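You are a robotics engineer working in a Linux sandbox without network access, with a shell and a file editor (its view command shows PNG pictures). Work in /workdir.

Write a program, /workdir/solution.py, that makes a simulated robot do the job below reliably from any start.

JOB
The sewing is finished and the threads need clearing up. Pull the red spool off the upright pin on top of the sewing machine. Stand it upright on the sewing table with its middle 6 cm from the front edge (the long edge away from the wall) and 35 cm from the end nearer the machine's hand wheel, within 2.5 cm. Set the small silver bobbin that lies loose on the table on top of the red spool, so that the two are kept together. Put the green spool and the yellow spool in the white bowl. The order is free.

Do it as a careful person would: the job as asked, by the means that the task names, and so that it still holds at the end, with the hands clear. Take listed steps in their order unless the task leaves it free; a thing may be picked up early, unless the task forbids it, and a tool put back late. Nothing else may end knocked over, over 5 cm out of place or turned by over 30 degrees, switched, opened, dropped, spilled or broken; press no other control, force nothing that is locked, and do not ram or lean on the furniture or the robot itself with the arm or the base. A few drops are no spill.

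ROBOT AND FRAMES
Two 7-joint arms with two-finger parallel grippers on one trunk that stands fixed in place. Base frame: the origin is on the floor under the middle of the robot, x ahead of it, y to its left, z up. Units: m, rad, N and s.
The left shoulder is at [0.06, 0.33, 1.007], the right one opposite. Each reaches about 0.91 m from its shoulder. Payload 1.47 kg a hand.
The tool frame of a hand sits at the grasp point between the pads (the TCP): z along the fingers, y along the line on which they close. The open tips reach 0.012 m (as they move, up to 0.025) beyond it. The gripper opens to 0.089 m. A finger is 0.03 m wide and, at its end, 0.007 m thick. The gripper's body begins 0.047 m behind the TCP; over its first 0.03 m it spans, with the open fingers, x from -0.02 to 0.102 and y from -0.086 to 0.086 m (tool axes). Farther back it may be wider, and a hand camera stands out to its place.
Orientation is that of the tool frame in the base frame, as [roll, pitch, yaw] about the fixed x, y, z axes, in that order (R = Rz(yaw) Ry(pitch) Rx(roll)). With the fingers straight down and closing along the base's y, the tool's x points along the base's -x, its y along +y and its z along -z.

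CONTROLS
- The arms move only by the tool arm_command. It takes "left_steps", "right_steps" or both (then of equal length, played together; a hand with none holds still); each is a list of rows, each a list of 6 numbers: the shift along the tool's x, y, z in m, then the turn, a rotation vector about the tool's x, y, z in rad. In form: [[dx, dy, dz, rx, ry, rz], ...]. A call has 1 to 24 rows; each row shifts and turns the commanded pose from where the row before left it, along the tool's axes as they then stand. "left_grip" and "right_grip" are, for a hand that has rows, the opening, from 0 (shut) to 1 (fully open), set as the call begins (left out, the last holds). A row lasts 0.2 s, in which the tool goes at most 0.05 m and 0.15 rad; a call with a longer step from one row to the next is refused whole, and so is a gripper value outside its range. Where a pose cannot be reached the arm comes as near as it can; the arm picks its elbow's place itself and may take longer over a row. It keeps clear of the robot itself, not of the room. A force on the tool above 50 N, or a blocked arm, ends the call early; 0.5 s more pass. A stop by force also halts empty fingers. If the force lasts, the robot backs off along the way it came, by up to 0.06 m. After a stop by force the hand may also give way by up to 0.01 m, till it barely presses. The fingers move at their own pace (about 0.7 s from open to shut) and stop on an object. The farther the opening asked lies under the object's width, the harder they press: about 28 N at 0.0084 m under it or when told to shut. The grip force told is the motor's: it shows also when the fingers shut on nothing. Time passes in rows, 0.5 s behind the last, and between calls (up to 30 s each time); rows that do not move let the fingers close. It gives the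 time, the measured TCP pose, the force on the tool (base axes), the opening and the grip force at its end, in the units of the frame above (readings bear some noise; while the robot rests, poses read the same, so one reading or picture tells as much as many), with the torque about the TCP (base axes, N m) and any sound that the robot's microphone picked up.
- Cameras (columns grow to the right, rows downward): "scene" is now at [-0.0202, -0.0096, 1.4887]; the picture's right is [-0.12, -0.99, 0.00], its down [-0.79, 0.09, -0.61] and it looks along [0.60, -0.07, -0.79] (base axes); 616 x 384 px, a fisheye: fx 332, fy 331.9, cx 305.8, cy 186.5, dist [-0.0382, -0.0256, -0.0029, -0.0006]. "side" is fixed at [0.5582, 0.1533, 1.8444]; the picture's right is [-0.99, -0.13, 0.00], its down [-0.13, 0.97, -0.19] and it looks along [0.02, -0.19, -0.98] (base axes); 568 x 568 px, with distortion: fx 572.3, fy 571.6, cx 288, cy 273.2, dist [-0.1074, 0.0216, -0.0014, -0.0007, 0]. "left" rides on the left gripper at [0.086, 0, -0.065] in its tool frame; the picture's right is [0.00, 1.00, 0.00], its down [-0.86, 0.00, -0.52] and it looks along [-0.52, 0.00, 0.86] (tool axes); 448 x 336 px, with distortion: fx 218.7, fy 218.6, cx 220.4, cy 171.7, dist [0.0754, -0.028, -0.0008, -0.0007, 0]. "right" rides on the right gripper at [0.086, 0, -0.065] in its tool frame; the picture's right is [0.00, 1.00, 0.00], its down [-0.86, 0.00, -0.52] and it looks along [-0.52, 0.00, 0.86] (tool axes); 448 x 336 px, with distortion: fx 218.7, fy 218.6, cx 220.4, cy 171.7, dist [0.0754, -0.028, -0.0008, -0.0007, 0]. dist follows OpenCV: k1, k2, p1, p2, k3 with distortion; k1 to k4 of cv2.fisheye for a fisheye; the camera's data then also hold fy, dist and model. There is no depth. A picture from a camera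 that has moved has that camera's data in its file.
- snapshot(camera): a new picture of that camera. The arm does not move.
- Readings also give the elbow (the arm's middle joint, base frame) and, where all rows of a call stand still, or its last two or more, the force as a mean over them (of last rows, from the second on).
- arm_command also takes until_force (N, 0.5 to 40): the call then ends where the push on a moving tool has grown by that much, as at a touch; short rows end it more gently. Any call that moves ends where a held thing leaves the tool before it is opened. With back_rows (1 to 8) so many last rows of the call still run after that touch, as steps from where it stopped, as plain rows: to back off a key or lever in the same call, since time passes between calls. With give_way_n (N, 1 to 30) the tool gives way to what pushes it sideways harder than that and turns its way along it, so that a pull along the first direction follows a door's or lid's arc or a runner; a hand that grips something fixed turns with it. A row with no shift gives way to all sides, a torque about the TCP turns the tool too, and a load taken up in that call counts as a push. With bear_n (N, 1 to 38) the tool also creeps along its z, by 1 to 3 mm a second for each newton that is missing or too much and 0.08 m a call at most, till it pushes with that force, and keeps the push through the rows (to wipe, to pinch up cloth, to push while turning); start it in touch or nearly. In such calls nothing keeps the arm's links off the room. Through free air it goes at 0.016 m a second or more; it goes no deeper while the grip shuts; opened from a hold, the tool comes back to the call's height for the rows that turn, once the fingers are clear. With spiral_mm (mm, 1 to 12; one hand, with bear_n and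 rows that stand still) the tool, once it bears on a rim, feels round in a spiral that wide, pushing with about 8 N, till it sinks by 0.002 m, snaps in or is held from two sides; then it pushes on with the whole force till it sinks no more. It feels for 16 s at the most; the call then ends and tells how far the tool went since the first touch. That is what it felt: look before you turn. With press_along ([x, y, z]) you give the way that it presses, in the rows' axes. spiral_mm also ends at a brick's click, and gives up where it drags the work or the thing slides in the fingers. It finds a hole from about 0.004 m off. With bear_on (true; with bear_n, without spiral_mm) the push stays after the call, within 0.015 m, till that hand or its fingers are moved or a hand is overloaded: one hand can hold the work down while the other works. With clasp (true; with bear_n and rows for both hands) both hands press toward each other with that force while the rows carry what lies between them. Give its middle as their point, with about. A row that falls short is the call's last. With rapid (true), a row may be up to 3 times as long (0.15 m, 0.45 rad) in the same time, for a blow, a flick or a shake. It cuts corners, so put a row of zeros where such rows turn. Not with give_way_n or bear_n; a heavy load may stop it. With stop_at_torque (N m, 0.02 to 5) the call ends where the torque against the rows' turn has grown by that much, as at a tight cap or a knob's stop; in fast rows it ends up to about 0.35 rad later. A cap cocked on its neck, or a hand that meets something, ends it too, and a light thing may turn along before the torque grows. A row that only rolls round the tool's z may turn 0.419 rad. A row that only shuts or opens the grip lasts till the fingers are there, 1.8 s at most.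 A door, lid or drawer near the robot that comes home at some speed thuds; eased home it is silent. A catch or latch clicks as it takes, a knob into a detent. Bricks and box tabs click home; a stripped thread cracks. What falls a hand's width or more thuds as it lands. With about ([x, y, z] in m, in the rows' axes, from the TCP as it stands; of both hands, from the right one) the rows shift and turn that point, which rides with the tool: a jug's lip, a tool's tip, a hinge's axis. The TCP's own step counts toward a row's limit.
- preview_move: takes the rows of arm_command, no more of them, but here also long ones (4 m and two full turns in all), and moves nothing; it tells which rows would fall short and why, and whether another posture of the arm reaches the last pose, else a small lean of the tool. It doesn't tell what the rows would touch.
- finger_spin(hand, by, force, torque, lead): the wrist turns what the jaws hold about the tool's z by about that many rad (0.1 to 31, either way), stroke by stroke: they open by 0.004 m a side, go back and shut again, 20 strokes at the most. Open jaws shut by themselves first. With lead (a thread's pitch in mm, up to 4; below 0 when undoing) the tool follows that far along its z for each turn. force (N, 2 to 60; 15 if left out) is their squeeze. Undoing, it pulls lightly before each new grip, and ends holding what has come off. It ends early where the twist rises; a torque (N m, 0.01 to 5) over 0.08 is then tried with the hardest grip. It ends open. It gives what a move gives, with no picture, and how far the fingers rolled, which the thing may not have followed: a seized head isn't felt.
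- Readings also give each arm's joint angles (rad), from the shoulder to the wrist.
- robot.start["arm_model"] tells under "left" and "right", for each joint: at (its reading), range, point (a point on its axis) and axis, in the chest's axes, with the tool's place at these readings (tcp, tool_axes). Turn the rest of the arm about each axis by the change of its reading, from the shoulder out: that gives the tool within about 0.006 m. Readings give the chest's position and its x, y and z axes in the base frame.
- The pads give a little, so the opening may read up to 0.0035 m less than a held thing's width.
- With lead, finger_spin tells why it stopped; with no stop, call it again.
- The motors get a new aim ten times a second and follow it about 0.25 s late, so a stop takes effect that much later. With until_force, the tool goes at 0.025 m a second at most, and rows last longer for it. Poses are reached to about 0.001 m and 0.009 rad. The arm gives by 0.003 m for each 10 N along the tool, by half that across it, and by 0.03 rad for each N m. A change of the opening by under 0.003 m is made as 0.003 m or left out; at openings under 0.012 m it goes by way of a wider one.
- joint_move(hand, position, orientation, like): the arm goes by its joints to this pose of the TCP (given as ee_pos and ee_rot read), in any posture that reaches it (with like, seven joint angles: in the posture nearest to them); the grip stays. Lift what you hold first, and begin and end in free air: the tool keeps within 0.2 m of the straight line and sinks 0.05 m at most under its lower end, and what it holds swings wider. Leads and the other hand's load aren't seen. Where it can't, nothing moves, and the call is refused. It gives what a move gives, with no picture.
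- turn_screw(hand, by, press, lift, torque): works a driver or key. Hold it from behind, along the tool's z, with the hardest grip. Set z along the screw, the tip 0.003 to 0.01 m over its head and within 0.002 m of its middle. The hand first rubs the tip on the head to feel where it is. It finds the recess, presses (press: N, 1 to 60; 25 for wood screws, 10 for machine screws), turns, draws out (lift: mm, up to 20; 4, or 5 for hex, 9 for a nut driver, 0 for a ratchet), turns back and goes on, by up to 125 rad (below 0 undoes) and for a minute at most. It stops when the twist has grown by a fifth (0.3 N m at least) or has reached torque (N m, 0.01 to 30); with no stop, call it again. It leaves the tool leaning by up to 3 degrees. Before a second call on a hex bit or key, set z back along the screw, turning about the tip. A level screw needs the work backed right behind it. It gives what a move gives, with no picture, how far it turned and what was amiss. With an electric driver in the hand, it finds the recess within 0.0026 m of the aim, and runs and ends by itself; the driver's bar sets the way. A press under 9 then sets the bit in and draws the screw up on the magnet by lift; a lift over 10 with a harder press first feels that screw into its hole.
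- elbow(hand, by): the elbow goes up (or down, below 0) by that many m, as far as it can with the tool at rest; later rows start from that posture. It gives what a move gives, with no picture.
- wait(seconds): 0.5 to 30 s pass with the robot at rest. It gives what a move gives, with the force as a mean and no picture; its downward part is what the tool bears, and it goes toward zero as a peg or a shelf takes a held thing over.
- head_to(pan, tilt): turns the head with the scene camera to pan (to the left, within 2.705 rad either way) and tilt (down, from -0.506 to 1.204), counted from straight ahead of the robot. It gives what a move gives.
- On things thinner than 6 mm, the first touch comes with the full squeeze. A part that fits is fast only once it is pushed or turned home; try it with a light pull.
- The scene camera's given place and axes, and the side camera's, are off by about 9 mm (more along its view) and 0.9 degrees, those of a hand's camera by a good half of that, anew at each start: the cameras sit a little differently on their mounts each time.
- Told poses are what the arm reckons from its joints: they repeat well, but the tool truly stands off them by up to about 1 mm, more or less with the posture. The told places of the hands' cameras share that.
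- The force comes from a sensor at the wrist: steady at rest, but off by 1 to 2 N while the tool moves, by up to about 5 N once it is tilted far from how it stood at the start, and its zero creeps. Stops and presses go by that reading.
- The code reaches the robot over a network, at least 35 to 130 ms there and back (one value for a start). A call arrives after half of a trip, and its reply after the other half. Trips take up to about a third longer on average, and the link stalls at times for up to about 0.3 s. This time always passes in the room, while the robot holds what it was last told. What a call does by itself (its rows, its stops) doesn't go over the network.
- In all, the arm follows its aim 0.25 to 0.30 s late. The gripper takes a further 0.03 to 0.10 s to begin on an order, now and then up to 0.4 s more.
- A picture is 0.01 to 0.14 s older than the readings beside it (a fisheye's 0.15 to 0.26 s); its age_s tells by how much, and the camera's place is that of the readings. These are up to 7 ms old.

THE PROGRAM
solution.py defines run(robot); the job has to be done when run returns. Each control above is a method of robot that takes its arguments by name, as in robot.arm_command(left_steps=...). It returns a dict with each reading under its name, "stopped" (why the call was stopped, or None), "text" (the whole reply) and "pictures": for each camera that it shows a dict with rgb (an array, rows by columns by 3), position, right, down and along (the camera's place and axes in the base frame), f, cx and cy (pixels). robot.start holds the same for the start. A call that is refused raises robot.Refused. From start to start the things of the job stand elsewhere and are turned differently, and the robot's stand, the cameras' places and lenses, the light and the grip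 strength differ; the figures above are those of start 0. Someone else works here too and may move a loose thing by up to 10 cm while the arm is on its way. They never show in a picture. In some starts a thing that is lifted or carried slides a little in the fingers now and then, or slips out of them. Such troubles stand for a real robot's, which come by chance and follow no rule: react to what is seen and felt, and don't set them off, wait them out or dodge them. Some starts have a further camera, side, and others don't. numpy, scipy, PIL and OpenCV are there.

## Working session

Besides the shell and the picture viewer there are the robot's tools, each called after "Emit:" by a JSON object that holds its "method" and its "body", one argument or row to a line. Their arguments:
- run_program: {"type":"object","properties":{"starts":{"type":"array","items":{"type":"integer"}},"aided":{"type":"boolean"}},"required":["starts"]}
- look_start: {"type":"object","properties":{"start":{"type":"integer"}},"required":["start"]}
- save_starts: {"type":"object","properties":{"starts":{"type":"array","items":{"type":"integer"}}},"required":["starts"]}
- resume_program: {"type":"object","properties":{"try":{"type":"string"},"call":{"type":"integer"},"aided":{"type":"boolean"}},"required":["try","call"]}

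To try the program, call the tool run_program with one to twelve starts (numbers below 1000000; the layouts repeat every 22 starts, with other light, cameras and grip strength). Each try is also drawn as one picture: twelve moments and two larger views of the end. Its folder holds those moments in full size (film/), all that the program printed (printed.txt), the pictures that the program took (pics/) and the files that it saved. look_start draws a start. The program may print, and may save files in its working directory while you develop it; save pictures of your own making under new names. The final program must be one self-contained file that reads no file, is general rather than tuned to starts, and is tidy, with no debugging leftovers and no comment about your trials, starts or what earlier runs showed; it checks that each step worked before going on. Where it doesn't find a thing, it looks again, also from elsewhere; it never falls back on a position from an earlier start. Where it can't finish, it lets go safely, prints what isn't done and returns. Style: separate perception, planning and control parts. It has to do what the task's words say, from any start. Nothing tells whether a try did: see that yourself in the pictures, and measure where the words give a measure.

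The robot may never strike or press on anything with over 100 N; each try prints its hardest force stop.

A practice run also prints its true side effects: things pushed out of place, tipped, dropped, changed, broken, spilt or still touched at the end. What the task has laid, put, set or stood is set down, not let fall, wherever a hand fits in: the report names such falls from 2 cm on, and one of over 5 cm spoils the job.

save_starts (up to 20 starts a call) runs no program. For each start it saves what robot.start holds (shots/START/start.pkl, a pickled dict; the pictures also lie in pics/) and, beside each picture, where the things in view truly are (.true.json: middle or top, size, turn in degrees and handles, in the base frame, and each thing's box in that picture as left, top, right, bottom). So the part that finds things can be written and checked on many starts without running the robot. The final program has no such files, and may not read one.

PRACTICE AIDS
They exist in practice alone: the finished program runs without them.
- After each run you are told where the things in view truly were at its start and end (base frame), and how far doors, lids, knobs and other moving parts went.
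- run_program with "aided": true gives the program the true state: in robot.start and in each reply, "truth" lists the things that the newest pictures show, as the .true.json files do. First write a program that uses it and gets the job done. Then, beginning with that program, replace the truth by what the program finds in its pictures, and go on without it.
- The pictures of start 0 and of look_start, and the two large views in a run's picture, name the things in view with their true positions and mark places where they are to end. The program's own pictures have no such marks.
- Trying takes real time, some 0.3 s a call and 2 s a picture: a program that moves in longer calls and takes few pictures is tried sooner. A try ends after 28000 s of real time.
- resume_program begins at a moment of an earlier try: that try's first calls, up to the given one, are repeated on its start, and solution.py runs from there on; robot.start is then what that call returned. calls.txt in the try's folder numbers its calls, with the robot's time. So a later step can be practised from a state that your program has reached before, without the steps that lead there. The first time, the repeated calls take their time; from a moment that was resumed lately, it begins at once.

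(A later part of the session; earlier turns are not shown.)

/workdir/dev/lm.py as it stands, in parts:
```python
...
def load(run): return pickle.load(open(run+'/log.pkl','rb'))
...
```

```bash
cd /workdir && cat src/d_plan.py src/e_ctrl.py
```

```text
# ======================================================================================
# Planning
# ======================================================================================

ARM_REACH = 0.649      # from the shoulder to the wrist
LEAST_ROOM = 0.004     # between the hand and anything that it is not meant to touch
GOOD_ROOM = 0.018
APPROACH_PLAY = 0.019  # how much wider than a thing the jaws are on the way to it
RELEASE_PLAY = 0.013


@dataclass
class Grasp:
    hand: str
    pose: np.ndarray
    hover: np.ndarray   # where the straight approach begins
    lifted: np.ndarray
    cost: float


@dataclass
class Placement:
    pose: np.ndarray
    above: np.ndarray   # where the straight descent begins
    look: np.ndarray    # from where the camera sees the spot past the held thing
    cost: float


@dataclass
class Spot:
    """Where a thing may be set down."""
    foot: np.ndarray
    cost: float = 0.0
    rise: float = 0.012       # of the descent
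    upright: bool = True      # if not, the thing keeps the lean with which it was picked up
    aside: tuple = (0.0, 0.0)  # shift of the foot: distance, and direction from the hand's azimuth


def between(start, end, step, turn):
    """Evenly spaced poses from start to end, both included."""
    change = end - start
    count = max(1, math.ceil(np.linalg.norm(change[:3]) / step), math.ceil(np.hypot(*change[3:]) / turn))
    return np.linspace(start, end, count + 1)


def viewpoint(aim, distance, azimuth, tilt):
    """The pose from which the hand's camera looks at a point of the table from that distance."""
    pose = np.array([*aim, 0.0, math.radians(azimuth), math.radians(tilt)])
    sight = np.array([-0.52, 0.0, 0.855])
    return shifted(pose, -tool_axes(pose) @ (CAMERA_IN_TOOL + distance * sight))


def grasp_pose(point, tip_height, azimuth, tilt, width):
    """The pose that has the pads around a point and their lowest corners at that height."""
    pose = np.array([point[0], point[1], tip_height, azimuth, tilt])
    side = 1.0 if tilt >= 0 else -1.0
    corner = tool_axes(pose) @ (-side * FINGER_HALF_WIDTH, 0.0, finger_tip(width))
    behind = side * 0.012 * (1 - abs(tilt) / (math.pi / 4))
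    return shifted(pose, -corner - behind * heading(azimuth))


class Planner:
    """Chooses grasps, placements and routes that are in reach and clear of the obstacles."""

    def __init__(self, shoulders, loose):
        self.shoulders = shoulders
        self.solids = MACHINE + BOLTS + ROOM + list(loose)

    def room(self, poses, opening=None, held=None):
        """Least gap between the obstacles and the hand, or what it holds, at each pose."""
        spheres = np.vstack(([] if opening is None else [hand_spheres(opening)])
                            + ([] if held is None else [held_points(held)]))
        flat = np.reshape(poses, (-1, 5))
        points = flat[:, None, :3] + spheres[:, :3] @ tool_axes(flat).transpose(0, 2, 1)
        radii = spheres[:, 3]
        low, high = points.min((0, 1)) - 0.08, points.max((0, 1)) + 0.08
        # The height of the table is known well, so the finger tips may come closer to it.
        gaps = (np.minimum(TABLE.distance(points), PLATE.distance(points)) - radii)
        gaps *= np.where(radii > 0, 1.0, 7.0)
        for solid in self.solids:
            if (solid.outline.min(0) < high).all() and (solid.outline.max(0) > low).all():
                gaps = np.minimum(gaps, solid.distance(points) - radii)
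        return gaps.min(1).reshape(np.shape(poses)[:-1])

    def bearing(self, hand, point):
        offset = point[:2] - self.shoulders[hand][:2]
        return math.atan2(offset[1], offset[0])

    def slack(self, hand, poses):
        """How far the arm is from being stretched out or folded up at each pose."""
        offset = poses[..., :3] - self.shoulders[hand]
        along = tool_axes(poses)[..., 2]
        out = offset / np.linalg.norm(offset, axis=-1, keepdims=True) + 1.2 * UP
        out -= along * (out * along).sum(-1, keepdims=True)
        out /= np.linalg.norm(out, axis=-1, keepdims=True) + 1e-9
        span = np.linalg.norm(offset - WRIST_BACK * along - WRIST_OFFSET * out, axis=-1)
        return np.minimum(ARM_REACH - span, span - 0.19)

    def strain(self, hand, pose):
        """Cost of a pose for the arm; infinite where it is out of reach."""
        slack = self.slack(hand, pose)
        if slack < 0.012:
            return math.inf
        return (pose[3] - self.bearing(hand, pose)) ** 2 + 20 * max(0.0, 0.06 - slack)

    @staticmethod
    def tightness(room):
        return 120 * max(0.0, GOOD_ROOM - room) if room >= LEAST_ROOM else math.inf

    def grasp_poses(self, hand, thing):
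        """Ways to put the jaws across a thing's axis, each with a cost of its own."""
        bearing, kind = self.bearing(hand, thing.centre), thing.kind
        if thing.upright:
            azimuths, tilts = bearing + np.radians(np.arange(-90, 91, 10)), np.arange(0, 81, 8)
            holds = [(0.0, kind.tip_height, 0.0)]
            if kind is BOBBIN:
                holds.append((0.0, PLATE_TOP + kind.tip_height, 1.0))
        else:
            along = math.atan2(thing.axis[1], thing.axis[0]) - bearing
            azimuths = [bearing + wrap(along + half_turn) for half_turn in (0, math.pi)]
            azimuths = [azimuth for azimuth in azimuths if abs(azimuth - bearing) < 2.7]
            tilts = np.arange(-32, 73, 8)
            holds = [(0.0, 0.003, 0.0), (0.35 * kind.half, 0.003, 0.1), (0.0, 0.009, 0.6)]
        for azimuth, tilt, (along, height, cost) in itertools.product(azimuths, np.radians(tilts), holds):
            pose = grasp_pose(thing.at(along), thing.bottom + height, azimuth, tilt, kind.width)
            yield pose, cost + 1.5 * (tilt - 0.6) ** 2

    def grasps(self, hand, thing):
        """All clear grasps of a thing by one hand, the best first."""
        opening = thing.kind.width + APPROACH_PLAY
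        rise = 0.045 if thing.bottom > PIN_SEAT / 2 else 0.015
        found = []
        for pose, cost in self.grasp_poses(hand, thing):
            lifted = shifted(pose, rise * UP)
            cost += max(self.strain(hand, pose), self.strain(hand, lifted))
            if cost == math.inf:
                continue
            room = self.room(between(pose, lifted, 0.015, 1.0), opening).min()
            if room < LEAST_ROOM:
                continue
            back = -tool_axes(pose)[:, 2]
            for detour, way in enumerate((back + 0.4 * UP, UP, back - 0.6 * back[2] * UP + 1e-3 * UP)):
                hover = shifted(pose, 0.06 * way / np.linalg.norm(way))
                least = min(room, self.room(between(pose, hover, 0.012, 1.0), opening).min())
                if least >= LEAST_ROOM and self.slack(hand, hover) > 0.012:
                    found.append(Grasp(hand, pose, hover, lifted, cost + 0.2 * detour + self.tightness(least)))
                    if least > 0.9 * room:
                        break
        return sorted(found, key=lambda grasp: grasp.cost)

    def placements(self, hand, held, spots, pose, keep=0.2):
        """All clear ways to set down a thing that is held at that pose, the best first."""
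        found = []
        for spot in spots:
            tilt = math.atan2(held.axis[0], -held.axis[2]) if spot.upright else pose[4]
            if not -0.6 < tilt < 1.62:
                continue
            for azimuth in self.bearing(hand, spot.foot) + np.radians(np.arange(-80, 81, 10)):
                end = np.array([0.0, 0.0, 0.0, azimuth, tilt])
                thing = held.from_tool(end)
                foot = spot.foot + spot.aside[0] * heading(azimuth + spot.aside[1])
                end[:3] = foot - (*thing.centre[:2], thing.bottom)
                above = shifted(end, spot.rise * UP)
                look = shifted(above, 0.012 * UP - 0.04 * heading(azimuth))
                cost = spot.cost + keep * (azimuth - pose[3]) ** 2
                cost += max(self.strain(hand, end), self.strain(hand, above))
                if cost < math.inf:
                    found.append(Placement(end, above, look, cost))
        if not found:
            return []
        ends, aboves, looks = (np.array([getattr(place, name) for place in found])
                               for name in ("pose", "above", "look"))
        way_in = np.stack([shifted(ends, 0.01 * UP), (shifted(ends, 0.01 * UP) + aboves) / 2, aboves, looks])
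        way_out = np.stack([shifted(ends, height * UP) for height in (0.0, 0.02, 0.05)] + [aboves, looks])
        rooms = np.minimum(self.room(way_out, held.kind.width + RELEASE_PLAY).min(0),
                           2.5 * self.room(way_in, held=held).min(0))
        found = [replace(place, cost=place.cost + self.tightness(room)) for place, room in zip(found, rooms)]
        return sorted((place for place in found if place.cost < math.inf), key=lambda place: place.cost)

    def route(self, hand, start, goal, opening, held=None):
        """Poses of a clear way to the goal. A load stays low and over the table where it can."""
        nodes = [start, goal] + [
            shifted(end, up * UP - back * heading(end[3])) for end in (start, goal)
            for up, back in itertools.product((0.0, 0.03, 0.07, 0.14), (0.0, 0.05, 0.11)) if up or back]
        low = min(start[2], goal[2])
        for point in itertools.product((-0.32, -0.2, -0.16, -0.12), np.arange(-0.35, 0.36, 0.07),
                                       (low, low + 0.05, low + 0.11, 0.32)):
            done, left = (np.linalg.norm(end[:3] - point) for end in (start, goal))
            nodes.append(np.r_[point, start[3:] + (goal[3:] - start[3:]) * done / (done + left + 1e-9)])
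        nodes = np.array(nodes)
        rooms = self.room(nodes, opening, held)
        usable = (rooms > GOOD_ROOM) & (self.slack(hand, nodes) > 0.02)
        usable[:2] = True
        nodes, rooms = nodes[usable], rooms[usable]
        lengths = np.linalg.norm((nodes[:, None] - nodes) * (1, 1, 1, 0.1, 0.1), axis=-1)
        risks = np.ones(len(nodes))
        if held is not None:
            beyond = np.maximum(TABLE_X[0] + 0.015 - nodes[:, 0], 0)
            risks += 25 * np.maximum(nodes[:, 2] - low, 0) + 200 * beyond
        costs = lengths * (risks[:, None] + risks) / 2 + 0.03
        checked = set()
        for _ in range(400):
            total, before = dijkstra(costs, indices=0, return_predecessors=True)
            if not np.isfinite(total[1]):
                break
            chain = [1]
            while chain[0] != 0:
                chain.insert(0, before[chain[0]])
            for a, b in zip(chain, chain[1:]):
                if (a, b) not in checked:
                    if not self.is_clear(hand, nodes[[a, b]], rooms[[a, b]], opening, held):
                        costs[a, b] = costs[b, a] = 0  # no edge
                        break
                    checked.add((a, b))
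            else:
                return list(nodes[chain[1:]])
        return None

    def is_clear(self, hand, ends, rooms, opening, held):
        """Whether a straight move keeps good room, or at least what its tight ends have."""
        poses = between(*ends, 0.01, 0.06)
        gone = np.linalg.norm(poses[:, None, :3] - ends[:, :3], axis=-1)
        needed = np.minimum((rooms - 0.002 + 0.1 * gone).min(1), 0.014)
        return (self.slack(hand, poses[1:]) > 0.005).all() and (self.room(poses, opening, held) >= needed).all()


def bowl_spots(bowl, upright):
    """Spots in the bowl; the far side first, so that the near side stays free."""
    return [Spot(bowl.centre + (Bowl.FLOOR + height) * UP, cost + 0.15 * abs(direction),
                 Bowl.HEIGHT - Bowl.FLOOR - height + 0.012, upright, (distance, direction))
            for distance, height, cost in ((0.018, 0.0, 0.0), (0.029, 0.008, 2.0), (0.015, 0.026, 5.0))
            for direction in np.radians(np.arange(-135, 181, 45))]


def red_spots():
    """The red spool's spot, and a few close by in case it is tight there."""
    return [Spot(RED_SPOT + (x, y, 0.0), 70 * math.hypot(x, y))
            for x, y in ((0, 0), (0, -0.012), (0, 0.012), (0.012, 0), (-0.012, 0))]


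def spare_spots(others, near, upright):
    """Open places on the table, away from the red spool's spot, nearest first."""
    feet = [np.array([x, y, 0.0]) for x in (-0.175, -0.135) for y in np.arange(-0.29, 0.2, 0.04)]
    feet = [foot for foot in feet if np.linalg.norm(foot - RED_SPOT) > 0.08
            and all(solid.distance(foot + 0.03 * UP) > 0.05 for solid in others)]
    feet.sort(key=lambda foot: np.linalg.norm(foot[:2] - near[:2]))
    return [Spot(foot, 3 * np.linalg.norm(foot[:2] - near[:2]), upright=upright) for foot in feet[:6]]


# ======================================================================================
# Control
# ======================================================================================

FULL_OPENING = 0.0887
READY_POSITION = {"right": (0.44, -0.40, 1.10), "left": (0.44, 0.42, 1.10)}
READY_AXES = tool_axes([0.0, 0.0, 0.0, 0.0, math.radians(30)])
READY_JOINTS = np.array([-0.2, -0.7, 0.0, 2.45, 0.15, 0.95, -0.25])


class Body:
    """The robot's arms and cameras, addressed in the table frame."""

    def __init__(self, robot, calibration):
        self.robot, self.calibration, self.readings = robot, calibration, robot.start

    def call(self, name, **arguments):
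        try:
            reply = getattr(self.robot, name)(**arguments)
        except self.robot.Refused as refusal:
            raise Trouble(f"{name} was refused: {refusal}") from refusal
        if "left_ee_pos" in reply:
            self.readings = reply
        return reply

    def to_table(self, point):
        origin, axes = self.calibration.frame()
        return (np.array(point) - origin) @ axes

    def shoulders(self):
        chest = np.array(self.readings["chest position"])
        return {hand: self.to_table(chest + self.robot.start["arm_model"][hand]["point"][0])
                for hand in HANDS}

    def tool(self, hand):
        """Position and axes of the tool in the base frame."""
        return (np.array(self.readings[f"{hand}_ee_pos"]),
                Rotation.from_euler("xyz", self.readings[f"{hand}_ee_rot"]).as_matrix())

    def as_pose(self, hand, position, axes):
        position, axes = self.to_table(position), self.calibration.frame()[1].T @ axes
        out = position - self.shoulders()[hand]
        bearing = math.atan2(out[1], out[0])
        azimuth = bearing + wrap(math.atan2(axes[0, 1], -axes[1, 1]) - bearing)
        return np.r_[position, azimuth, math.atan2(axes[:, 2] @ heading(azimuth), -axes[2, 2])]

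    def pose(self, hand):
        return self.as_pose(hand, *self.tool(hand))

    def ready_pose(self, hand):
        return self.as_pose(hand, READY_POSITION[hand], READY_AXES)

    def opening(self, hand):
        return self.readings[f"{hand}_gripper_width"]

    def rows(self, hand, poses):
        """Steps in the tool's own axes that lead from where it is through the poses."""
        origin, frame = self.calibration.frame()
        position, axes = self.tool(hand)
        rows = []
        for pose in poses:
            new_position, new_axes = origin + frame @ pose[:3], frame @ tool_axes(pose)
            turn = Rotation.from_matrix(axes.T @ new_axes).as_rotvec()
            rows.append([float(value) for value in (*((new_position - position) @ axes), *turn)])
            position, axes = new_position, new_axes
        return rows

    def reaches(self, hand, path):
        """Whether the arm can follow the path from its present posture."""
        corners = [self.pose(hand), *path]
        for turn in (0.4, 0.8, 1.6):
            poses = [pose for ends in zip(corners, corners[1:]) for pose in between(*ends, 0.5, turn)[1:]]
            if len(poses) <= 24:
                break
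        reply = self.call("preview_move", **{f"{hand}_steps": self.rows(hand, poses[:24])})
        return "fall short" not in reply["text"]

    def move(self, hand, target, step=0.035, touch=None):
        """Go straight to a pose. With touch (N), stop at a contact and tell whether there was one."""
        options = {} if touch is None else {"until_force": touch}
        poses = between(self.pose(hand), target, step, min(0.11, 5 * step))[1:]
        for first in range(0, len(poses), 24):
            rows = self.rows(hand, poses[first:first + 24])
            stopped = self.call("arm_command", **{f"{hand}_steps": rows}, **options)["stopped"]
            if stopped and touch is not None:
                return True
            if stopped:
                raise Trouble(f"the {hand} hand {stopped}")
        error = self.pose(hand) - target
        if np.linalg.norm(error[:3]) > 0.006 or np.abs(error[3:]).max() > 0.05:
            raise Trouble(f"the {hand} hand fell short of its pose")
        return False

    def settle(self, hand, target):
        """Go to a pose close by, to within a fraction of a millimetre."""
        for _ in range(3):
            self.move(hand, target, step=0.01)
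            if np.linalg.norm((self.pose(hand) - target)[:3]) < 0.0007:
                break

    def set_opening(self, hand, opening):
        grip = min(opening / FULL_OPENING, 1.0)
        self.call("arm_command", **{f"{hand}_steps": [[0.0] * 6], f"{hand}_grip": grip})

    def grips(self, hand, kind):
        return -0.0035 < self.opening(hand) - kind.width < 0.0045

    def unwind(self, hand):
        """Take the ready pose by the joints, with the elbow up and the wrist in mid range."""
        if (np.abs(self.readings[f"{hand}_joint angles"] - READY_JOINTS).max() > 0.45
                or np.linalg.norm(self.tool(hand)[0] - READY_POSITION[hand]) > 0.03):
            self.call("joint_move", hand=hand, position=list(READY_POSITION[hand]),
                      orientation=Rotation.from_matrix(READY_AXES).as_euler("xyz").tolist(),
                      like=READY_JOINTS.tolist())

    def view(self, camera):
        picture = self.call("snapshot", camera=camera)["pictures"][camera]
        fingers = []
        if camera in HANDS:
            position, axes = self.tool(camera)
            fingers = [position + outline @ axes.T for outline in finger_outlines(self.opening(camera))]
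        return View(camera, picture, self.calibration, fingers)
```

```bash
cd /workdir && cat dev/f_aided.py dev/plantest.py dev/pe.py dev/lm.py dev/ik.py
```

```text
import time,pickle
SURVEY = {"right": [((-0.10, -0.22), 0.36, 0, 35), ((-0.15, -0.2), 0.25, -50, 35),
                    ((-0.12, -0.12), 0.27, 70, 45), ((-0.10, 0.0), 0.30, 20, 60)],
          "left": [((-0.13, 0.15), 0.36, 0, 40), ((-0.15, 0.2), 0.27, 45, 40), ((-0.13, 0.0), 0.27, -70, 45),((-0.10, 0.05), 0.30, -20, 60)]}
class Rec:
    def __init__(s,r): s.r=r; s.start=r.start; s.Refused=r.Refused; s.log=[('start','',{},dict(r.start,pictures={}))]; s.tag=''
    def __getattr__(s,n):
        def f(**k):
            o=getattr(s.r,n)(**k); s.log.append((n,s.tag,k,o))
            if n=='preview_move' and 'short' in o['text']: print('   preview',o['text'][:170])
            if n=='joint_move': print('   jm',o['stopped'],o[k['hand']+'_joint angles'],o['time'])
            if o.get('stopped') and 'as was asked' not in o['stopped']: print('   STOP',n,o['stopped'][:200])
            return o
        return f
def run(robot):
    np.set_printoptions(precision=3,suppress=True,linewidth=200)
    rec=Rec(robot); cal=Calibration(); b=Body(rec,cal); things={}; W={}
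    def look(c,tag):
        rec.tag=tag; b.view(c); T=rec.log[-1][3]['truth']
        for t in T:
            if t['name']=='sewing table' and not W: cal.table=np.array([t['centre'][0],t['centre'][1]-0.11,0.76,0]); W['ok']=1
        sp=[t for t in T if t['name']=='thread spool']
        for t in T:
            if t['name']=='batter bowl': W['bowl']=Bowl(b.to_table(t['centre']))
            if t['name']=='bobbin': things['bobbin']=Thing('bobbin',b.to_table(t['centre']))
        if len(sp)==3 and 'red' not in things:
            for n,t in zip(('green','yellow','red'),sorted(sp,key=lambda t:(t['centre'][2]>0.9,t['centre'][0]))): things[n]=Thing(n,b.to_table(t['centre']))
        elif 'red' in things:
            for t in sp:
                c=b.to_table(t['centre']); n=min(SPOOLS,key=lambda n:np.linalg.norm(things[n].centre-c))
                if np.linalg.norm(things[n].centre-c)>0.01: print('   MOVED',tag,n,c-things[n].centre,t['tilt'])
                things[n]=Thing(n,c)
    def planner(wo=None): return Planner(b.shoulders(),[W['bowl']]+[t.solid() for n,t in things.items() if n!=wo])
    def go(h,p,held=None):
        t=time.time(); path=planner(held and held.name).route(h,b.pose(h),p,b.opening(h),held)
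        if path is None: raise Trouble('no route')
        if len(path)>1: print('   route',[q[:3] for q in path],round(time.time()-t,1))
        for q in path: b.move(h,q,0.02 if held else 0.035)
    def park(h): go(h,b.ready_pose(h)); print('   q',b.readings[h+'_joint angles']); b.unwind(h); look('scene','park')
    def transfer(n,spots):
        P=planner(n); th=things[n]; t=time.time()
        G=sorted(P.grasps('right',th)+P.grasps('left',th),key=lambda g:g.cost); best=[]; seen=set()
        for g in G:
            key=(g.hand,round(g.pose[4],2))
            if key in seen or (best and g.cost>min(x[0] for x in best)): continue
            seen.add(key); pl=P.placements(g.hand,th.in_tool(g.pose),spots(),g.pose)
            if pl: best.append((g.cost+pl[0].cost,g,pl[0]))
        print(n,th.centre,len(G),'plan',round(time.time()-t,1))
        for c,g,pl in sorted(best,key=lambda x:x[0]):
            h=g.hand; print('  ',h,round(c,2),g.pose[:3],np.degrees(g.pose[3:]).round(),'->',pl.pose[:3],np.degrees(pl.pose[3:]).round(),'room',P.room(g.pose,th.kind.width+APPROACH_PLAY))
            if b.reaches(h,[g.hover,g.pose,g.lifted,pl.look,pl.above,pl.pose]): break
        b.set_opening(h,th.kind.width+APPROACH_PLAY); go(h,g.hover); look(h,n+'hover')
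        d=things[n].centre-th.centre
        if np.linalg.norm(d)>0.008: return transfer(n,spots)
        if b.move(h,g.pose,0.005,touch=4): print('   touch on approach',b.pose(h)-g.pose)
        look(h,n+'at'); b.set_opening(h,0); held=th.in_tool(b.pose(h)); print('   w',b.opening(h))
        try:
            b.move(h,g.lifted,0.01); things[n]=held.from_tool(b.pose(h)); look(h,n+'lift'); go(h,pl.look,held); things[n]=held.from_tool(b.pose(h)); e=things[n].centre; look(h,n+'look'); print('   slide',things[n].centre-e)
            held=things[n].in_tool(b.pose(h)); pl=planner(n).placements(h,held,spots(),b.pose(h),2.0)[0]
            b.settle(h,pl.above); things[n]=held.from_tool(b.pose(h)); look(h,n+'above')
            b.move(h,shifted(pl.pose,0.008*UP),0.01); tch=b.move(h,shifted(pl.pose,-0.01*UP),0.0015,touch=3); print('   down',tch,(b.pose(h)-pl.pose)[:3],b.readings[h+'_contact_force'],b.opening(h))
            things[n]=held.from_tool(b.pose(h))
        except Trouble as t: print('   TROUBLE',t,b.pose(h),b.opening(h)); look(h,'slip')
        b.set_opening(h,th.kind.width+RELEASE_PLAY); b.move(h,shifted(b.pose(h),0.05*UP),0.01); look(h,n+'left'); print('   at',things[n].centre); park(h)
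    try:
        b.call('head_to',pan=0.0,tilt=0.85); b.unwind('left'); b.unwind('right'); look('scene','first')
        for h in HANDS:
            for v in SURVEY[h]: go(h,viewpoint(*v)); look(h,'survey')
            park(h)
        for n in('green','yellow'): transfer(n,lambda:bowl_spots(W['bowl'],True))
        transfer('red',red_spots)
        transfer('bobbin',lambda:[Spot(things['red'].at(SPOOL.half))])
        for v in [((-0.175,-0.015),0.25,20,60),((-0.175,-0.015),0.25,20,35)]: go('right',viewpoint(*v)); look('right','end')
        park('right')
    finally: pickle.dump(rec.log,open('log.pkl','wb'))
import sys,time,json,glob
exec(''.join(open(f'/workdir/src/{n}.py').read() for n in('a_head','b_model','d_plan')))
np.set_printoptions(precision=3,suppress=True,linewidth=200)
for s in map(int,sys.argv[1:]):
    T={}
    for f in glob.glob(f'../shots/{s}/pics/*.true.json'):
        for t in json.load(open(f))['things']: T[(t['name'],tuple(t['centre']))]=t
    tb=[k[1] for k in T if k[0]=='sewing table'][0]; o=np.array([tb[0],tb[1]-0.11,0.76])
    sp=sorted([np.array(k[1])-o for k in T if k[0]=='thread spool'],key=lambda c:(c[2]>0.1,c[0]))
    th={n:Thing(n,c) for n,c in zip(SPOOLS,sp)}; th['bobbin']=Thing('bobbin',np.array([k[1] for k in T if k[0]=='bobbin'][0])-o)
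    bowl=Bowl(np.array([k[1] for k in T if k[0]=='batter bowl'][0])-o)
    S={'right':np.array([0.06,-0.33,1.007])-o,'left':np.array([0.06,0.33,1.007])-o}; out=f'{s}:'; t0=time.time()
    for n in('green','yellow','red','bobbin'):
        P=Planner(S,[bowl]+[t.solid() for k,t in th.items() if k!=n]); t=th[n]
        spots=bowl_spots(bowl,True) if n in('green','yellow') else red_spots() if n=='red' else [Spot(th['red'].at(SPOOL.half))]
        G=sorted(P.grasps('right',t)+P.grasps('left',t),key=lambda g:g.cost); best=[]; seen=set()
        for g in G:
            key=(g.hand,round(g.pose[4],2))
            if key in seen or (best and g.cost>min(x[0] for x in best)): continue
            seen.add(key); pl=P.placements(g.hand,t.in_tool(g.pose),spots,g.pose)
            if pl: best.append((g.cost+pl[0].cost,g,pl[0]))
        if not best: out+=f' | {n} FAIL {len(G)} {t.centre}'; continue
        c,g,pl=min(best,key=lambda x:x[0]); held=t.in_tool(g.pose); r=P.route(g.hand,g.lifted,pl.look,t.kind.width,held)
        out+=f" | {g.hand[0]} {g.cost:.1f}+{pl.cost:.1f} az{math.degrees(g.pose[3]-P.bearing(g.hand,g.pose)):.0f} t{math.degrees(g.pose[4]):.0f} rm{P.room(g.pose,t.kind.width+APPROACH_PLAY)*1e3:.0f} n{r and len(r)}"
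        th[n]=held.from_tool(pl.pose)
    print(out,f'{time.time()-t0:.0f}s')
import sys,pickle,time
sys.path.insert(0,'/workdir/dev')
exec(''.join(open(f'/workdir/src/{n}.py').read() for n in('a_head','b_model','c_percept')))
from lm import *
np.set_printoptions(precision=4,suppress=True,linewidth=200)
def mkview(c,p,cal,last):
    sol=[]
    if c in HANDS:
        R=Rotation.from_euler('xyz',last[c+'_ee_rot']).as_matrix()
        sol=[np.array(last[c+'_ee_pos'])+o@R.T for o in finger_outlines(last[c+'_gripper_width'])]
    return View(c,p,cal,sol)
if __name__=='__main__':
  for run in sys.argv[1:]:
    L=load(run); cal=Calibration(); last=None; first=True
    for n,t,k,o in L:
        if 'right_ee_pos' in o: last=o
        for c,p in o.get('pictures',{}).items():
            v=mkview(c,p,cal,last); t0=time.time()
            if first:
                if c!='scene': continue
                print(cal.locate_table(v),cal.table); first=False
            cal.add(v,MACHINE); t1=time.time()
            og,ax=cal.frame(); bowl,bv=find_bowl(v); res=[]
            if bowl: res.append(('bowl',bowl.centre+0.034*UP,bv,1))
            for nm in SPOOLS:
                s,vis=find_spool(v,nm,bowl,MACHINE)
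                if s: res.append((nm,s.centre,vis,s.upright))
            if c!='scene':
                s,vis=find_bobbin(v,MACHINE+([bowl] if bowl else []))
                if s: res.append(('bob',s.centre,vis,1))
            T=np.array([x['centre'] for x in o['truth'] if x['name'] in('thread spool','bobbin','batter bowl')]); out=''
            for nm,ce,vis,u in res:
                e=og+ax@ce-T; e=e[np.linalg.norm(e,axis=1).argmin()]; out+=f" {nm[:3]}{'' if u else 'L'}({e[0]*1e3:.0f},{e[1]*1e3:.0f})v{vis:.1f}"
            print(t[:8],c[0],len(cal.sightings[-1][1]),cal.table,f'{t1-t0:.1f}+{time.time()-t1:.1f}s',out)
    print(cal.mounts)
import pickle,sys,numpy as np,cv2
def load(run): return pickle.load(open(run+'/log.pkl','rb'))
def pics(L):
    return [(t,c,p,o) for n,t,k,o in L for c,p in o.get('pictures',{}).items()]
def mont(ims,cols,out='/workdir/dev/m.png',labels=None):
    h=max(i.shape[0] for i in ims);w=max(i.shape[1] for i in ims)
    rows=-(-len(ims)//cols); M=np.zeros((rows*h,cols*w,3),np.uint8)
    for k,i in enumerate(ims):
        i=np.ascontiguousarray(i[:,:,::-1] if i.ndim==3 else np.dstack([i]*3))
        if labels: cv2.putText(i,str(labels[k]),(3,14),0,0.5,(0,255,255),1)
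        r,c=divmod(k,cols);M[r*h:r*h+i.shape[0],c*w:c*w+i.shape[1]]=i
    cv2.imwrite(out,M)
from base import *
am=pickle.load(open('/workdir/shots/0/start.pkl','rb'))['arm_model']
def fk(h,q):
    m=am[h]; T=np.eye(4); P=[];A=[]
    for i in range(7):
        a=np.array(m['axis'][i]);a/=np.linalg.norm(a); p=np.array(m['point'][i])
        P.append(T[:3,:3]@p+T[:3,3]+[0,0,1.007]);A.append(T[:3,:3]@a)
        R=Rot.from_rotvec(a*(q[i]-m['at'][i])).as_matrix(); B=np.eye(4);B[:3,:3]=R;B[:3,3]=p-R@p; T=T@B
    return T[:3,:3]@m['tcp']+T[:3,3]+[0,0,1.007],T[:3,:3]@np.array(m['tool_axes']).T,np.array(P),np.array(A)
def ik(h,p,R,q,it=200,pull=None):
    q=np.array(q,float)
    for _ in range(it):
        t,Q,P,A=fk(h,q); e=np.r_[p-t,0.3*Rot.from_matrix(R@Q.T).as_rotvec()]
        J=np.vstack([np.cross(A,t-P).T,0.3*A.T]); Ji=J.T@np.linalg.inv(J@J.T+1e-4*np.eye(6))
        d=Ji@e
        if pull is not None: d+=(np.eye(7)-np.linalg.pinv(J)@J)@(pull-q)*0.2
        q+=d/max(1,np.abs(d).max()/0.2)
    return q,np.linalg.norm(e),P
if __name__=='__main__':
    D=math.radians
    for h,s in(('right',1),('left',-1)):
        for j1 in(-0.6,-1.0,-1.4):
            like=np.array([j1,0.8,1.3,2.3,0.3,0.3,-0.8])
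            q,e,P=ik(h,np.array([0.44,-0.36*s,1.08]),tool_rot(0,D(30)),like,pull=like); print(h,q.round(2),round(e,4),P[3].round(2),P[4].round(2))
    q0=np.array([-1.2,0.8,1.4,2.3,0.3,0.5,-0.8])
    for pull in(None,1):
      q,e,P=ik('right',np.array([0.44,-0.36,1.08]),tool_rot(0,D(30)),q0,pull=q0); cur=np.array([0.44,-0.36,1.08,0,30])
      for tg in([.6,-.2,1.0,0,30],[.54,-.15,.8,10,30],[.6,.27,.88,45,45],[.55,-.2,.9,10,45],[.81,-.06,.8,20,65],[.6,.04,.85,30,65],[.44,-.36,1.08,0,30]):
        for f in np.linspace(0,1,15):
            c=cur+(np.array(tg)-cur)*f; q,e,P=ik('right',c[:3],tool_rot(D(c[3]),D(c[4])),q,it=4,pull=None if pull is None else q0)
        cur=np.array(tg); print(tg,q.round(1),round(e,3),P[3].round(2))
```

View /workdir/start0/pics/000_scene.png

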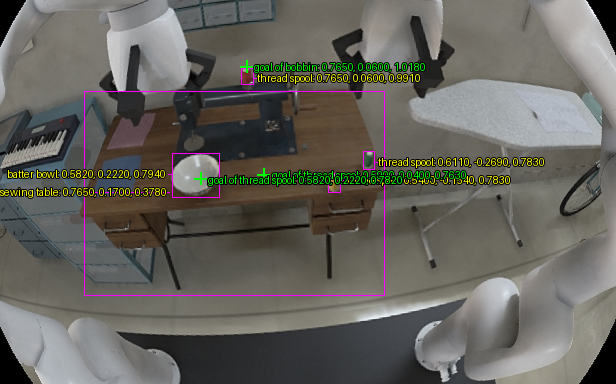

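```bash
cd /workdir/dev && cat summ.py && python3 summ.py 2>&1 | head -50 | cut -c1-250; cat ../shots/2/pics/*scene*.true.json | head -c 2500
```

```text
import pickle,json,glob,sys,numpy as np
for s in range(int(sys.argv[1]),int(sys.argv[2])):
    st=pickle.load(open(f'shots/{s}/start.pkl','rb'))
    th={}
    for f in glob.glob(f'shots/{s}/pics/*.true.json'):
        for t in json.load(open(f))['things']:
            th[(t['name'],tuple(t['centre']))]=t
    print(s,list(st['pictures']),st['left_ee_pos'],st['right_ee_pos'],st['head pan, tilt'],st['chest position'])
    for k in sorted(th):
        t=th[k]; print('    ',t['name'],t['centre'],t['size'],t['yaw'],t['tilt'])
Traceback (most recent call last):
  File "/workdir/dev/summ.py", line 2, in <module>
    for s in range(int(sys.argv[1]),int(sys.argv[2])):
                       ~~~~~~~~^^^
IndexError: list index out of range
{"time_s": 0.0, "things": [{"name": "thread spool", "centre": [0.765, 0.06, 0.991], "size": [0.03, 0.03, 0.047], "yaw": 0.0, "tilt": 0, "foot_top_z": [0.968, 1.015], "box": [259, 211, 269, 228]}, {"name": "sewing table", "centre": [0.765, 0.17, 0.378], "size": [0.96, 0.48, 0.764], "yaw": -90.0, "tilt": 0, "foot_top_z": [-0.004, 0.76], "box": [76, 223, 405, 414]}, {"name": "bobbin", "centre": [0.734, -0.127, 0.766], "size": [0.021, 0.021, 0.012], "yaw": 134.0, "tilt": 0, "foot_top_z": [0.76, 0.772]}, {"name": "thread spool", "centre": [0.693, -0.178, 0.783], "size": [0.03, 0.03, 0.047], "yaw": 99.0, "tilt": 0, "foot_top_z": [0.76, 0.807], "box": [341, 278, 352, 296]}, {"name": "batter bowl", "centre": [0.591, 0.173, 0.794], "size": [0.137, 0.13, 0.068], "yaw": -159.0, "tilt": 0, "foot_top_z": [0.76, 0.828], "box": [200, 287, 251, 331]}, {"name": "thread spool", "centre": [0.57, -0.28, 0.783], "size":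 [0.03, 0.03, 0.047], "yaw": 12.0, "tilt": 0, "foot_top_z": [0.76, 0.807], "box": [382, 306, 395, 323]}]}
```

```bash
cd /workdir/dev && cat > lay.py <<'E'
import json,glob,numpy as np,pickle
np.set_printoptions(precision=3,suppress=True,linewidth=200)
for s in range(40):
    T={}
    for f in glob.glob(f'../shots/{s}/pics/*.true.json'):
        for t in json.load(open(f))['things']: T[(t['name'],tuple(t['centre']))]=t
    tb=[k[1] for k in T if k[0]=='sewing table'][0]; o=np.array([tb[0],tb[1]-0.11,0.76])
    st=pickle.load(open(f'../shots/{s}/start.pkl','rb'))
    print(s,o[:2],' '.join(f"{k[0][:3]}{(np.array(k[1])-o)[:2]}" for k in sorted(T) if k[0]!='sewing table' and k[1][2]<0.9),[k[0] for k in T if k[0] not in('sewing table','bobbin','thread spool','batter bowl')])
print(st['arm_model']['right']['point'],st['arm_model']['left']['point'],st['arm_model']['right']['range'])
E
python3 lay.py; python3 plantest.py $(seq 0 21)
```

```text
0 [0.765 0.06 ] bat[-0.183  0.162] bob[-0.065 -0.153] thr[-0.225 -0.214] thr[-0.154 -0.329] []
1 [0.765 0.01 ] bat[-0.181  0.23 ] bob[-0.189 -0.159] thr[-0.119 -0.186] thr[ 0.004 -0.313] []
2 [0.765 0.06 ] bat[-0.174  0.113] bob[-0.031 -0.187] thr[-0.195 -0.34 ] thr[-0.072 -0.238] []
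3 [0.765 0.06 ] bat[-0.158  0.188] bob[-0.103  0.002] thr[-0.073 -0.187] thr[-0.059 -0.281] []
4 [0.765 0.06 ] bat[-0.153  0.173] bob[-0.12  -0.228] thr[-0.182 -0.279] thr[-0.093 -0.168] []
5 [0.765 0.11 ] bat[-0.168  0.143] bob[-0.019 -0.342] thr[-0.219 -0.099] thr[-0.042 -0.168] []
6 [0.815 0.01 ] bat[-0.165  0.146] bob[-0.066 -0.348] thr[-0.148 -0.108] thr[-0.032 -0.213] []
7 [0.765 0.06 ] bat[-0.155  0.14 ] bob[-0.178  0.031] thr[-0.111 -0.191] thr[-0.077 -0.339] []
8 [0.815 0.11 ] bat[-0.184  0.106] bob[-0.229 -0.297] thr[-0.026 -0.271] thr[ 0.004 -0.172] []
9 [0.765 0.11 ] bat[-0.15   0.129] bob[-0.139 -0.179] thr[-0.21  -0.311] thr[-0.049 -0.234] []
10 [0.765 0.06 ] bat[-0.154  0.115] bob[-0.133 -0.088] thr[-0.067 -0.177] thr[ 0.023 -0.329] []
11 [0.765 0.06 ] bat[-0.17   0.223] bob[-0.059 -0.315] thr[-0.147  0.047] thr[-0.025 -0.232] []
12 [0.815 0.01 ] bat[-0.178  0.144] bob[-0.224 -0.181] thr[-0.167 -0.235] thr[-0.164 -0.174] []
13 [0.815 0.06 ] bat[-0.162  0.097] bob[-0.208 -0.165] thr[-0.128 -0.126] thr[-0.076 -0.275] []
14 [0.815 0.06 ] bat[-0.143  0.083] bob[-0.043 -0.346] thr[-0.198 -0.142] thr[-0.115 -0.293] []
15 [0.765 0.06 ] bat[-0.171  0.091] bob[-0.107 -0.252] thr[-0.199 -0.357] thr[-0.175 -0.266] []
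16 [0.765 0.01 ] bat[-0.147  0.279] bob[-0.136 -0.045] thr[-0.02  -0.151] thr[ 0.027 -0.342] []
17 [0.815 0.06 ] bat[-0.182  0.103] bob[-0.227 -0.237] thr[-0.208 -0.288] thr[-0.032 -0.174] []
18 [0.815 0.06 ] bat[-0.151  0.163] bob[-0.107 -0.34 ] thr[-0.015 -0.179] thr[ 0.008 -0.326] []
19 [0.815 0.01 ] bat[-0.167  0.22 ] bob[-0.083 -0.327] thr[-0.116 -0.165] thr[-0.114 -0.044] []
20 [0.765 0.06 ] bat[-0.174  0.201] bob[ 0.025 -0.297] thr[-0.097 -0.163] thr[-0.06  -0.323] []
21 [0.765 0.01 ] bat[-0.169  0.11 ] bob[-0.026 -0.265] thr[-0.128 -0.102] thr[-0.076 -0.288] []
22 [0.765 0.06 ] bat[-0.183  0.162] bob[-0.065 -0.153] thr[-0.225 -0.214] thr[-0.154 -0.329] []
23 [0.765 0.01 ] bat[-0.181  0.23 ] bob[-0.189 -0.159] thr[-0.119 -0.186] thr[ 0.004 -0.313] []
24 [0.765 0.06 ] bat[-0.174  0.113] bob[-0.031 -0.187] thr[-0.195 -0.34 ] thr[-0.072 -0.238] []
25 [0.765 0.06 ] bat[-0.158  0.188] bob[-0.103  0.002] thr[-0.073 -0.187] thr[-0.059 -0.281] []
26 [0.765 0.06 ] bat[-0.153  0.173] bob[-0.12  -0.228] thr[-0.182 -0.279] thr[-0.093 -0.168] []
27 [0.765 0.11 ] bat[-0.168  0.143] bob[-0.019 -0.342] thr[-0.219 -0.099] thr[-0.042 -0.168] []
28 [0.815 0.01 ] bat[-0.165  0.146] bob[-0.066 -0.348] thr[-0.148 -0.108] thr[-0.032 -0.213] []
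29 [0.765 0.06 ] bat[-0.155  0.14 ] bob[-0.178  0.031] thr[-0.111 -0.191] thr[-0.077 -0.339] []
30 [0.815 0.11 ] bat[-0.184  0.106] bob[-0.229 -0.297] thr[-0.026 -0.271] thr[ 0.004 -0.172] []
31 [0.765 0.11 ] bat[-0.15   0.129] bob[-0.139 -0.179] thr[-0.21  -0.311] thr[-0.049 -0.234] []
32 [0.765 0.06 ] bat[-0.154  0.115] bob[-0.133 -0.088] thr[-0.067 -0.177] thr[ 0.023 -0.329] []
33 [0.765 0.06 ] bat[-0.17   0.223] bob[-0.059 -0.315] thr[-0.147  0.047] thr[-0.025 -0.232] []
34 [0.815 0.01 ] bat[-0.178  0.144] bob[-0.224 -0.181] thr[-0.167 -0.235] thr[-0.164 -0.174] []
35 [0.815 0.06 ] bat[-0.162  0.097] bob[-0.208 -0.165] thr[-0.128 -0.126] thr[-0.076 -0.275] []
36 [0.815 0.06 ] bat[-0.143  0.083] bob[-0.043 -0.346] thr[-0.198 -0.142] thr[-0.115 -0.293] []
37 [0.765 0.06 ] bat[-0.171  0.091] bob[-0.107 -0.252] thr[-0.199 -0.357] thr[-0.175 -0.266] []
38 [0.765 0.01 ] bat[-0.147  0.279] bob[-0.136 -0.045] thr[-0.02  -0.151] thr[ 0.027 -0.342] []
39 [0.815 0.06 ] bat[-0.182  0.103] bob[-0.227 -0.237] thr[-0.208 -0.288] thr[-0.032 -0.174] []
[[0.06, -0.33, 0.0], [0.06, -0.33, 0.0], [0.0028, -0.3954, 0.2798], [0.0394, -0.361, 0.2953], [0.2377, -0.1799, 0.5215], [0.2377, -0.1799, 0.5215], [0.2934, -0.1282, 0.4245]] [[0.06, 0.33, 0.0], [0.06, 0.33, 0.0], [-0.0073, 0.384, 0.28], [0.0307, 0.3512, 0.2955], [0.2384, 0.1704, 0.5134], [0.2384, 0.1704, 0.5134], [0.296, 0.121, 0.4163]] [[-3.05433, 3.05433], [-2.02458, 2.05949], [-3.05433, 3.05433], [-0.05236, 3.15905], [-3.05433, 3.05433], [-1.65806, 3.10669], [-3.05433, 3.05433]]
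0: | r 0.0+0.8 az-0 t40 rm49 n4 | r 0.0+1.6 az0 t24 rm54 n3 | l 1.3+0.0 az0 t40 rm7 n3 | l 3.0+1.3 az-0 t72 rm7 n2 10s
1: | l 0.0+0.8 az0 t40 rm46 n3 | r 0.0+3.5 az0 t32 rm52 n5 | l 1.3+0.0 az0 t40 rm7 n3 | l 0.2+1.6 az0 t16 rm21 n2 8s
2: | l 0.0+0.8 az0 t40 rm49 n3 | l 0.5+1.7 az0 t32 rm26 n3 | r 1.4+0.0 az0 t48 rm7 n3 | bobbin FAIL 102 [-0.031 -0.187  0.006] 11s
3: | l 0.0+0.8 az10 t40 rm28 n4 | r 0.0+3.1 az-0 t32 rm52 n4 | l 1.3+0.0 az0 t40 rm7 n3 | r 1.9+1.6 az-10 t16 rm12 n3 8s
4: | r 0.0+0.8 az0 t40 rm49 n3 | r 0.5+2.0 az-40 t24 rm21 n2 | l 1.3+0.0 az0 t40 rm7 n3 | r 0.2+1.7 az0 t16 rm21 n2 10s
5: | r 0.0+0.8 az0 t40 rm49 n2 | r 0.3+6.3 az20 t56 rm18 n2 | l 1.3+0.0 az0 t32 rm7 n3 | r 0.2+1.7 az0 t16 rm21 n2 9s
6: | r 0.0+0.8 az0 t40 rm35 n2 | r 1.1+1.6 az-20 t24 rm14 n4 | r 1.6+0.0 az-0 t56 rm7 n3 | r 0.2+1.7 az-0 t16 rm21 n2 8s
7: | l 0.0+0.8 az0 t40 rm46 n3 | r 0.0+2.6 az-0 t32 rm52 n3 | l 1.3+0.0 az0 t40 rm7 n3 | r 1.1+1.8 az50 t8 rm19 n2 9s
8: | r 0.0+0.8 az0 t40 rm49 n4 | r 1.0+6.4 az-10 t64 rm13 n4 | l 1.6+0.7 az0 t56 rm7 n3 | r 0.2+1.7 az0 t16 rm21 n3 4s
9: | l 0.0+0.9 az0 t40 rm49 n3 | l 0.3+1.7 az10 t32 rm26 n2 | l 1.3+0.0 az0 t32 rm7 n3 | l 0.2+1.6 az0 t16 rm21 n2 10s
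10: | r 0.3+0.9 az-20 t40 rm17 n4 | r 0.0+1.5 az0 t24 rm54 n3 | r 1.4+0.0 az0 t48 rm7 n3 | r 1.3+1.7 az40 t16 rm12 n2 8s
11: | l 0.0+0.8 az0 t40 rm38 n2 | r 0.0+4.1 az-10 t32 rm22 n4 | l 1.3+0.0 az0 t40 rm7 n3 | r 0.2+1.7 az0 t16 rm21 n2 8s
12: | r 0.8+0.8 az0 t40 rm12 n2 | r 0.0+1.5 az0 t24 rm27 n3 | r 1.6+0.0 az-0 t56 rm7 n3 | r 0.2+1.6 az0 t16 rm21 n2 10s
13: | l 0.1+0.9 az-20 t40 rm20 n2 | r 0.0+3.4 az-0 t32 rm52 n3 | r 1.8+0.4 az-0 t64 rm7 n2 | r 0.2+1.6 az-0 t16 rm21 n1 9s
14: | r 0.0+0.8 az0 t40 rm49 n2 | r 0.0+1.5 az0 t24 rm48 n3 | r 1.8+0.6 az-0 t64 rm7 n2 | r 0.2+1.7 az0 t16 rm21 n2 10s
15: | l 0.0+0.8 az0 t40 rm21 n2 | l 0.0+1.5 az0 t24 rm30 n3 | r 1.4+1.0 az0 t48 rm7 n2 | r 0.2+1.7 az-0 t16 rm21 n2 13s
16: | r 1.3+3.7 az30 t64 rm13 n5 | r 0.0+2.4 az0 t32 rm46 n4 | l 1.3+0.0 az0 t40 rm7 n3 | l 1.2+1.7 az-20 t16 rm10 n2 4s
17: | l 0.0+0.8 az-0 t40 rm33 n4 | r 0.2+6.9 az-0 t56 rm18 n4 | r 1.8+0.0 az-0 t64 rm7 n3 | r 0.2+1.6 az-0 t16 rm21 n3 8s
18: | r 0.3+1.8 az-10 t56 rm18 n4 | r 0.0+2.1 az0 t32 rm46 n4 | l 1.4+0.0 az0 t48 rm7 n3 | r 0.2+1.7 az0 t16 rm21 n2 3s
19: | l 0.0+0.8 az0 t40 rm25 n4 | l 0.0+1.7 az0 t32 rm23 n3 | r 1.6+0.0 az-0 t56 rm7 n3 | r 0.2+1.7 az0 t16 rm21 n2 8s
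20: | l 0.2+1.0 az10 t24 rm20 n4 | r 0.0+3.1 az-0 t32 rm52 n4 | l 1.3+0.0 az0 t40 rm7 n3 | r 0.3+1.7 az0 t16 rm21 n3 7s
21: | r 0.0+0.8 az10 t40 rm22 n2 | r 0.0+1.5 az-0 t24 rm29 n3 | r 1.4+0.0 az0 t40 rm7 n3 | r 0.2+1.7 az0 t16 rm21 n3 9s
```

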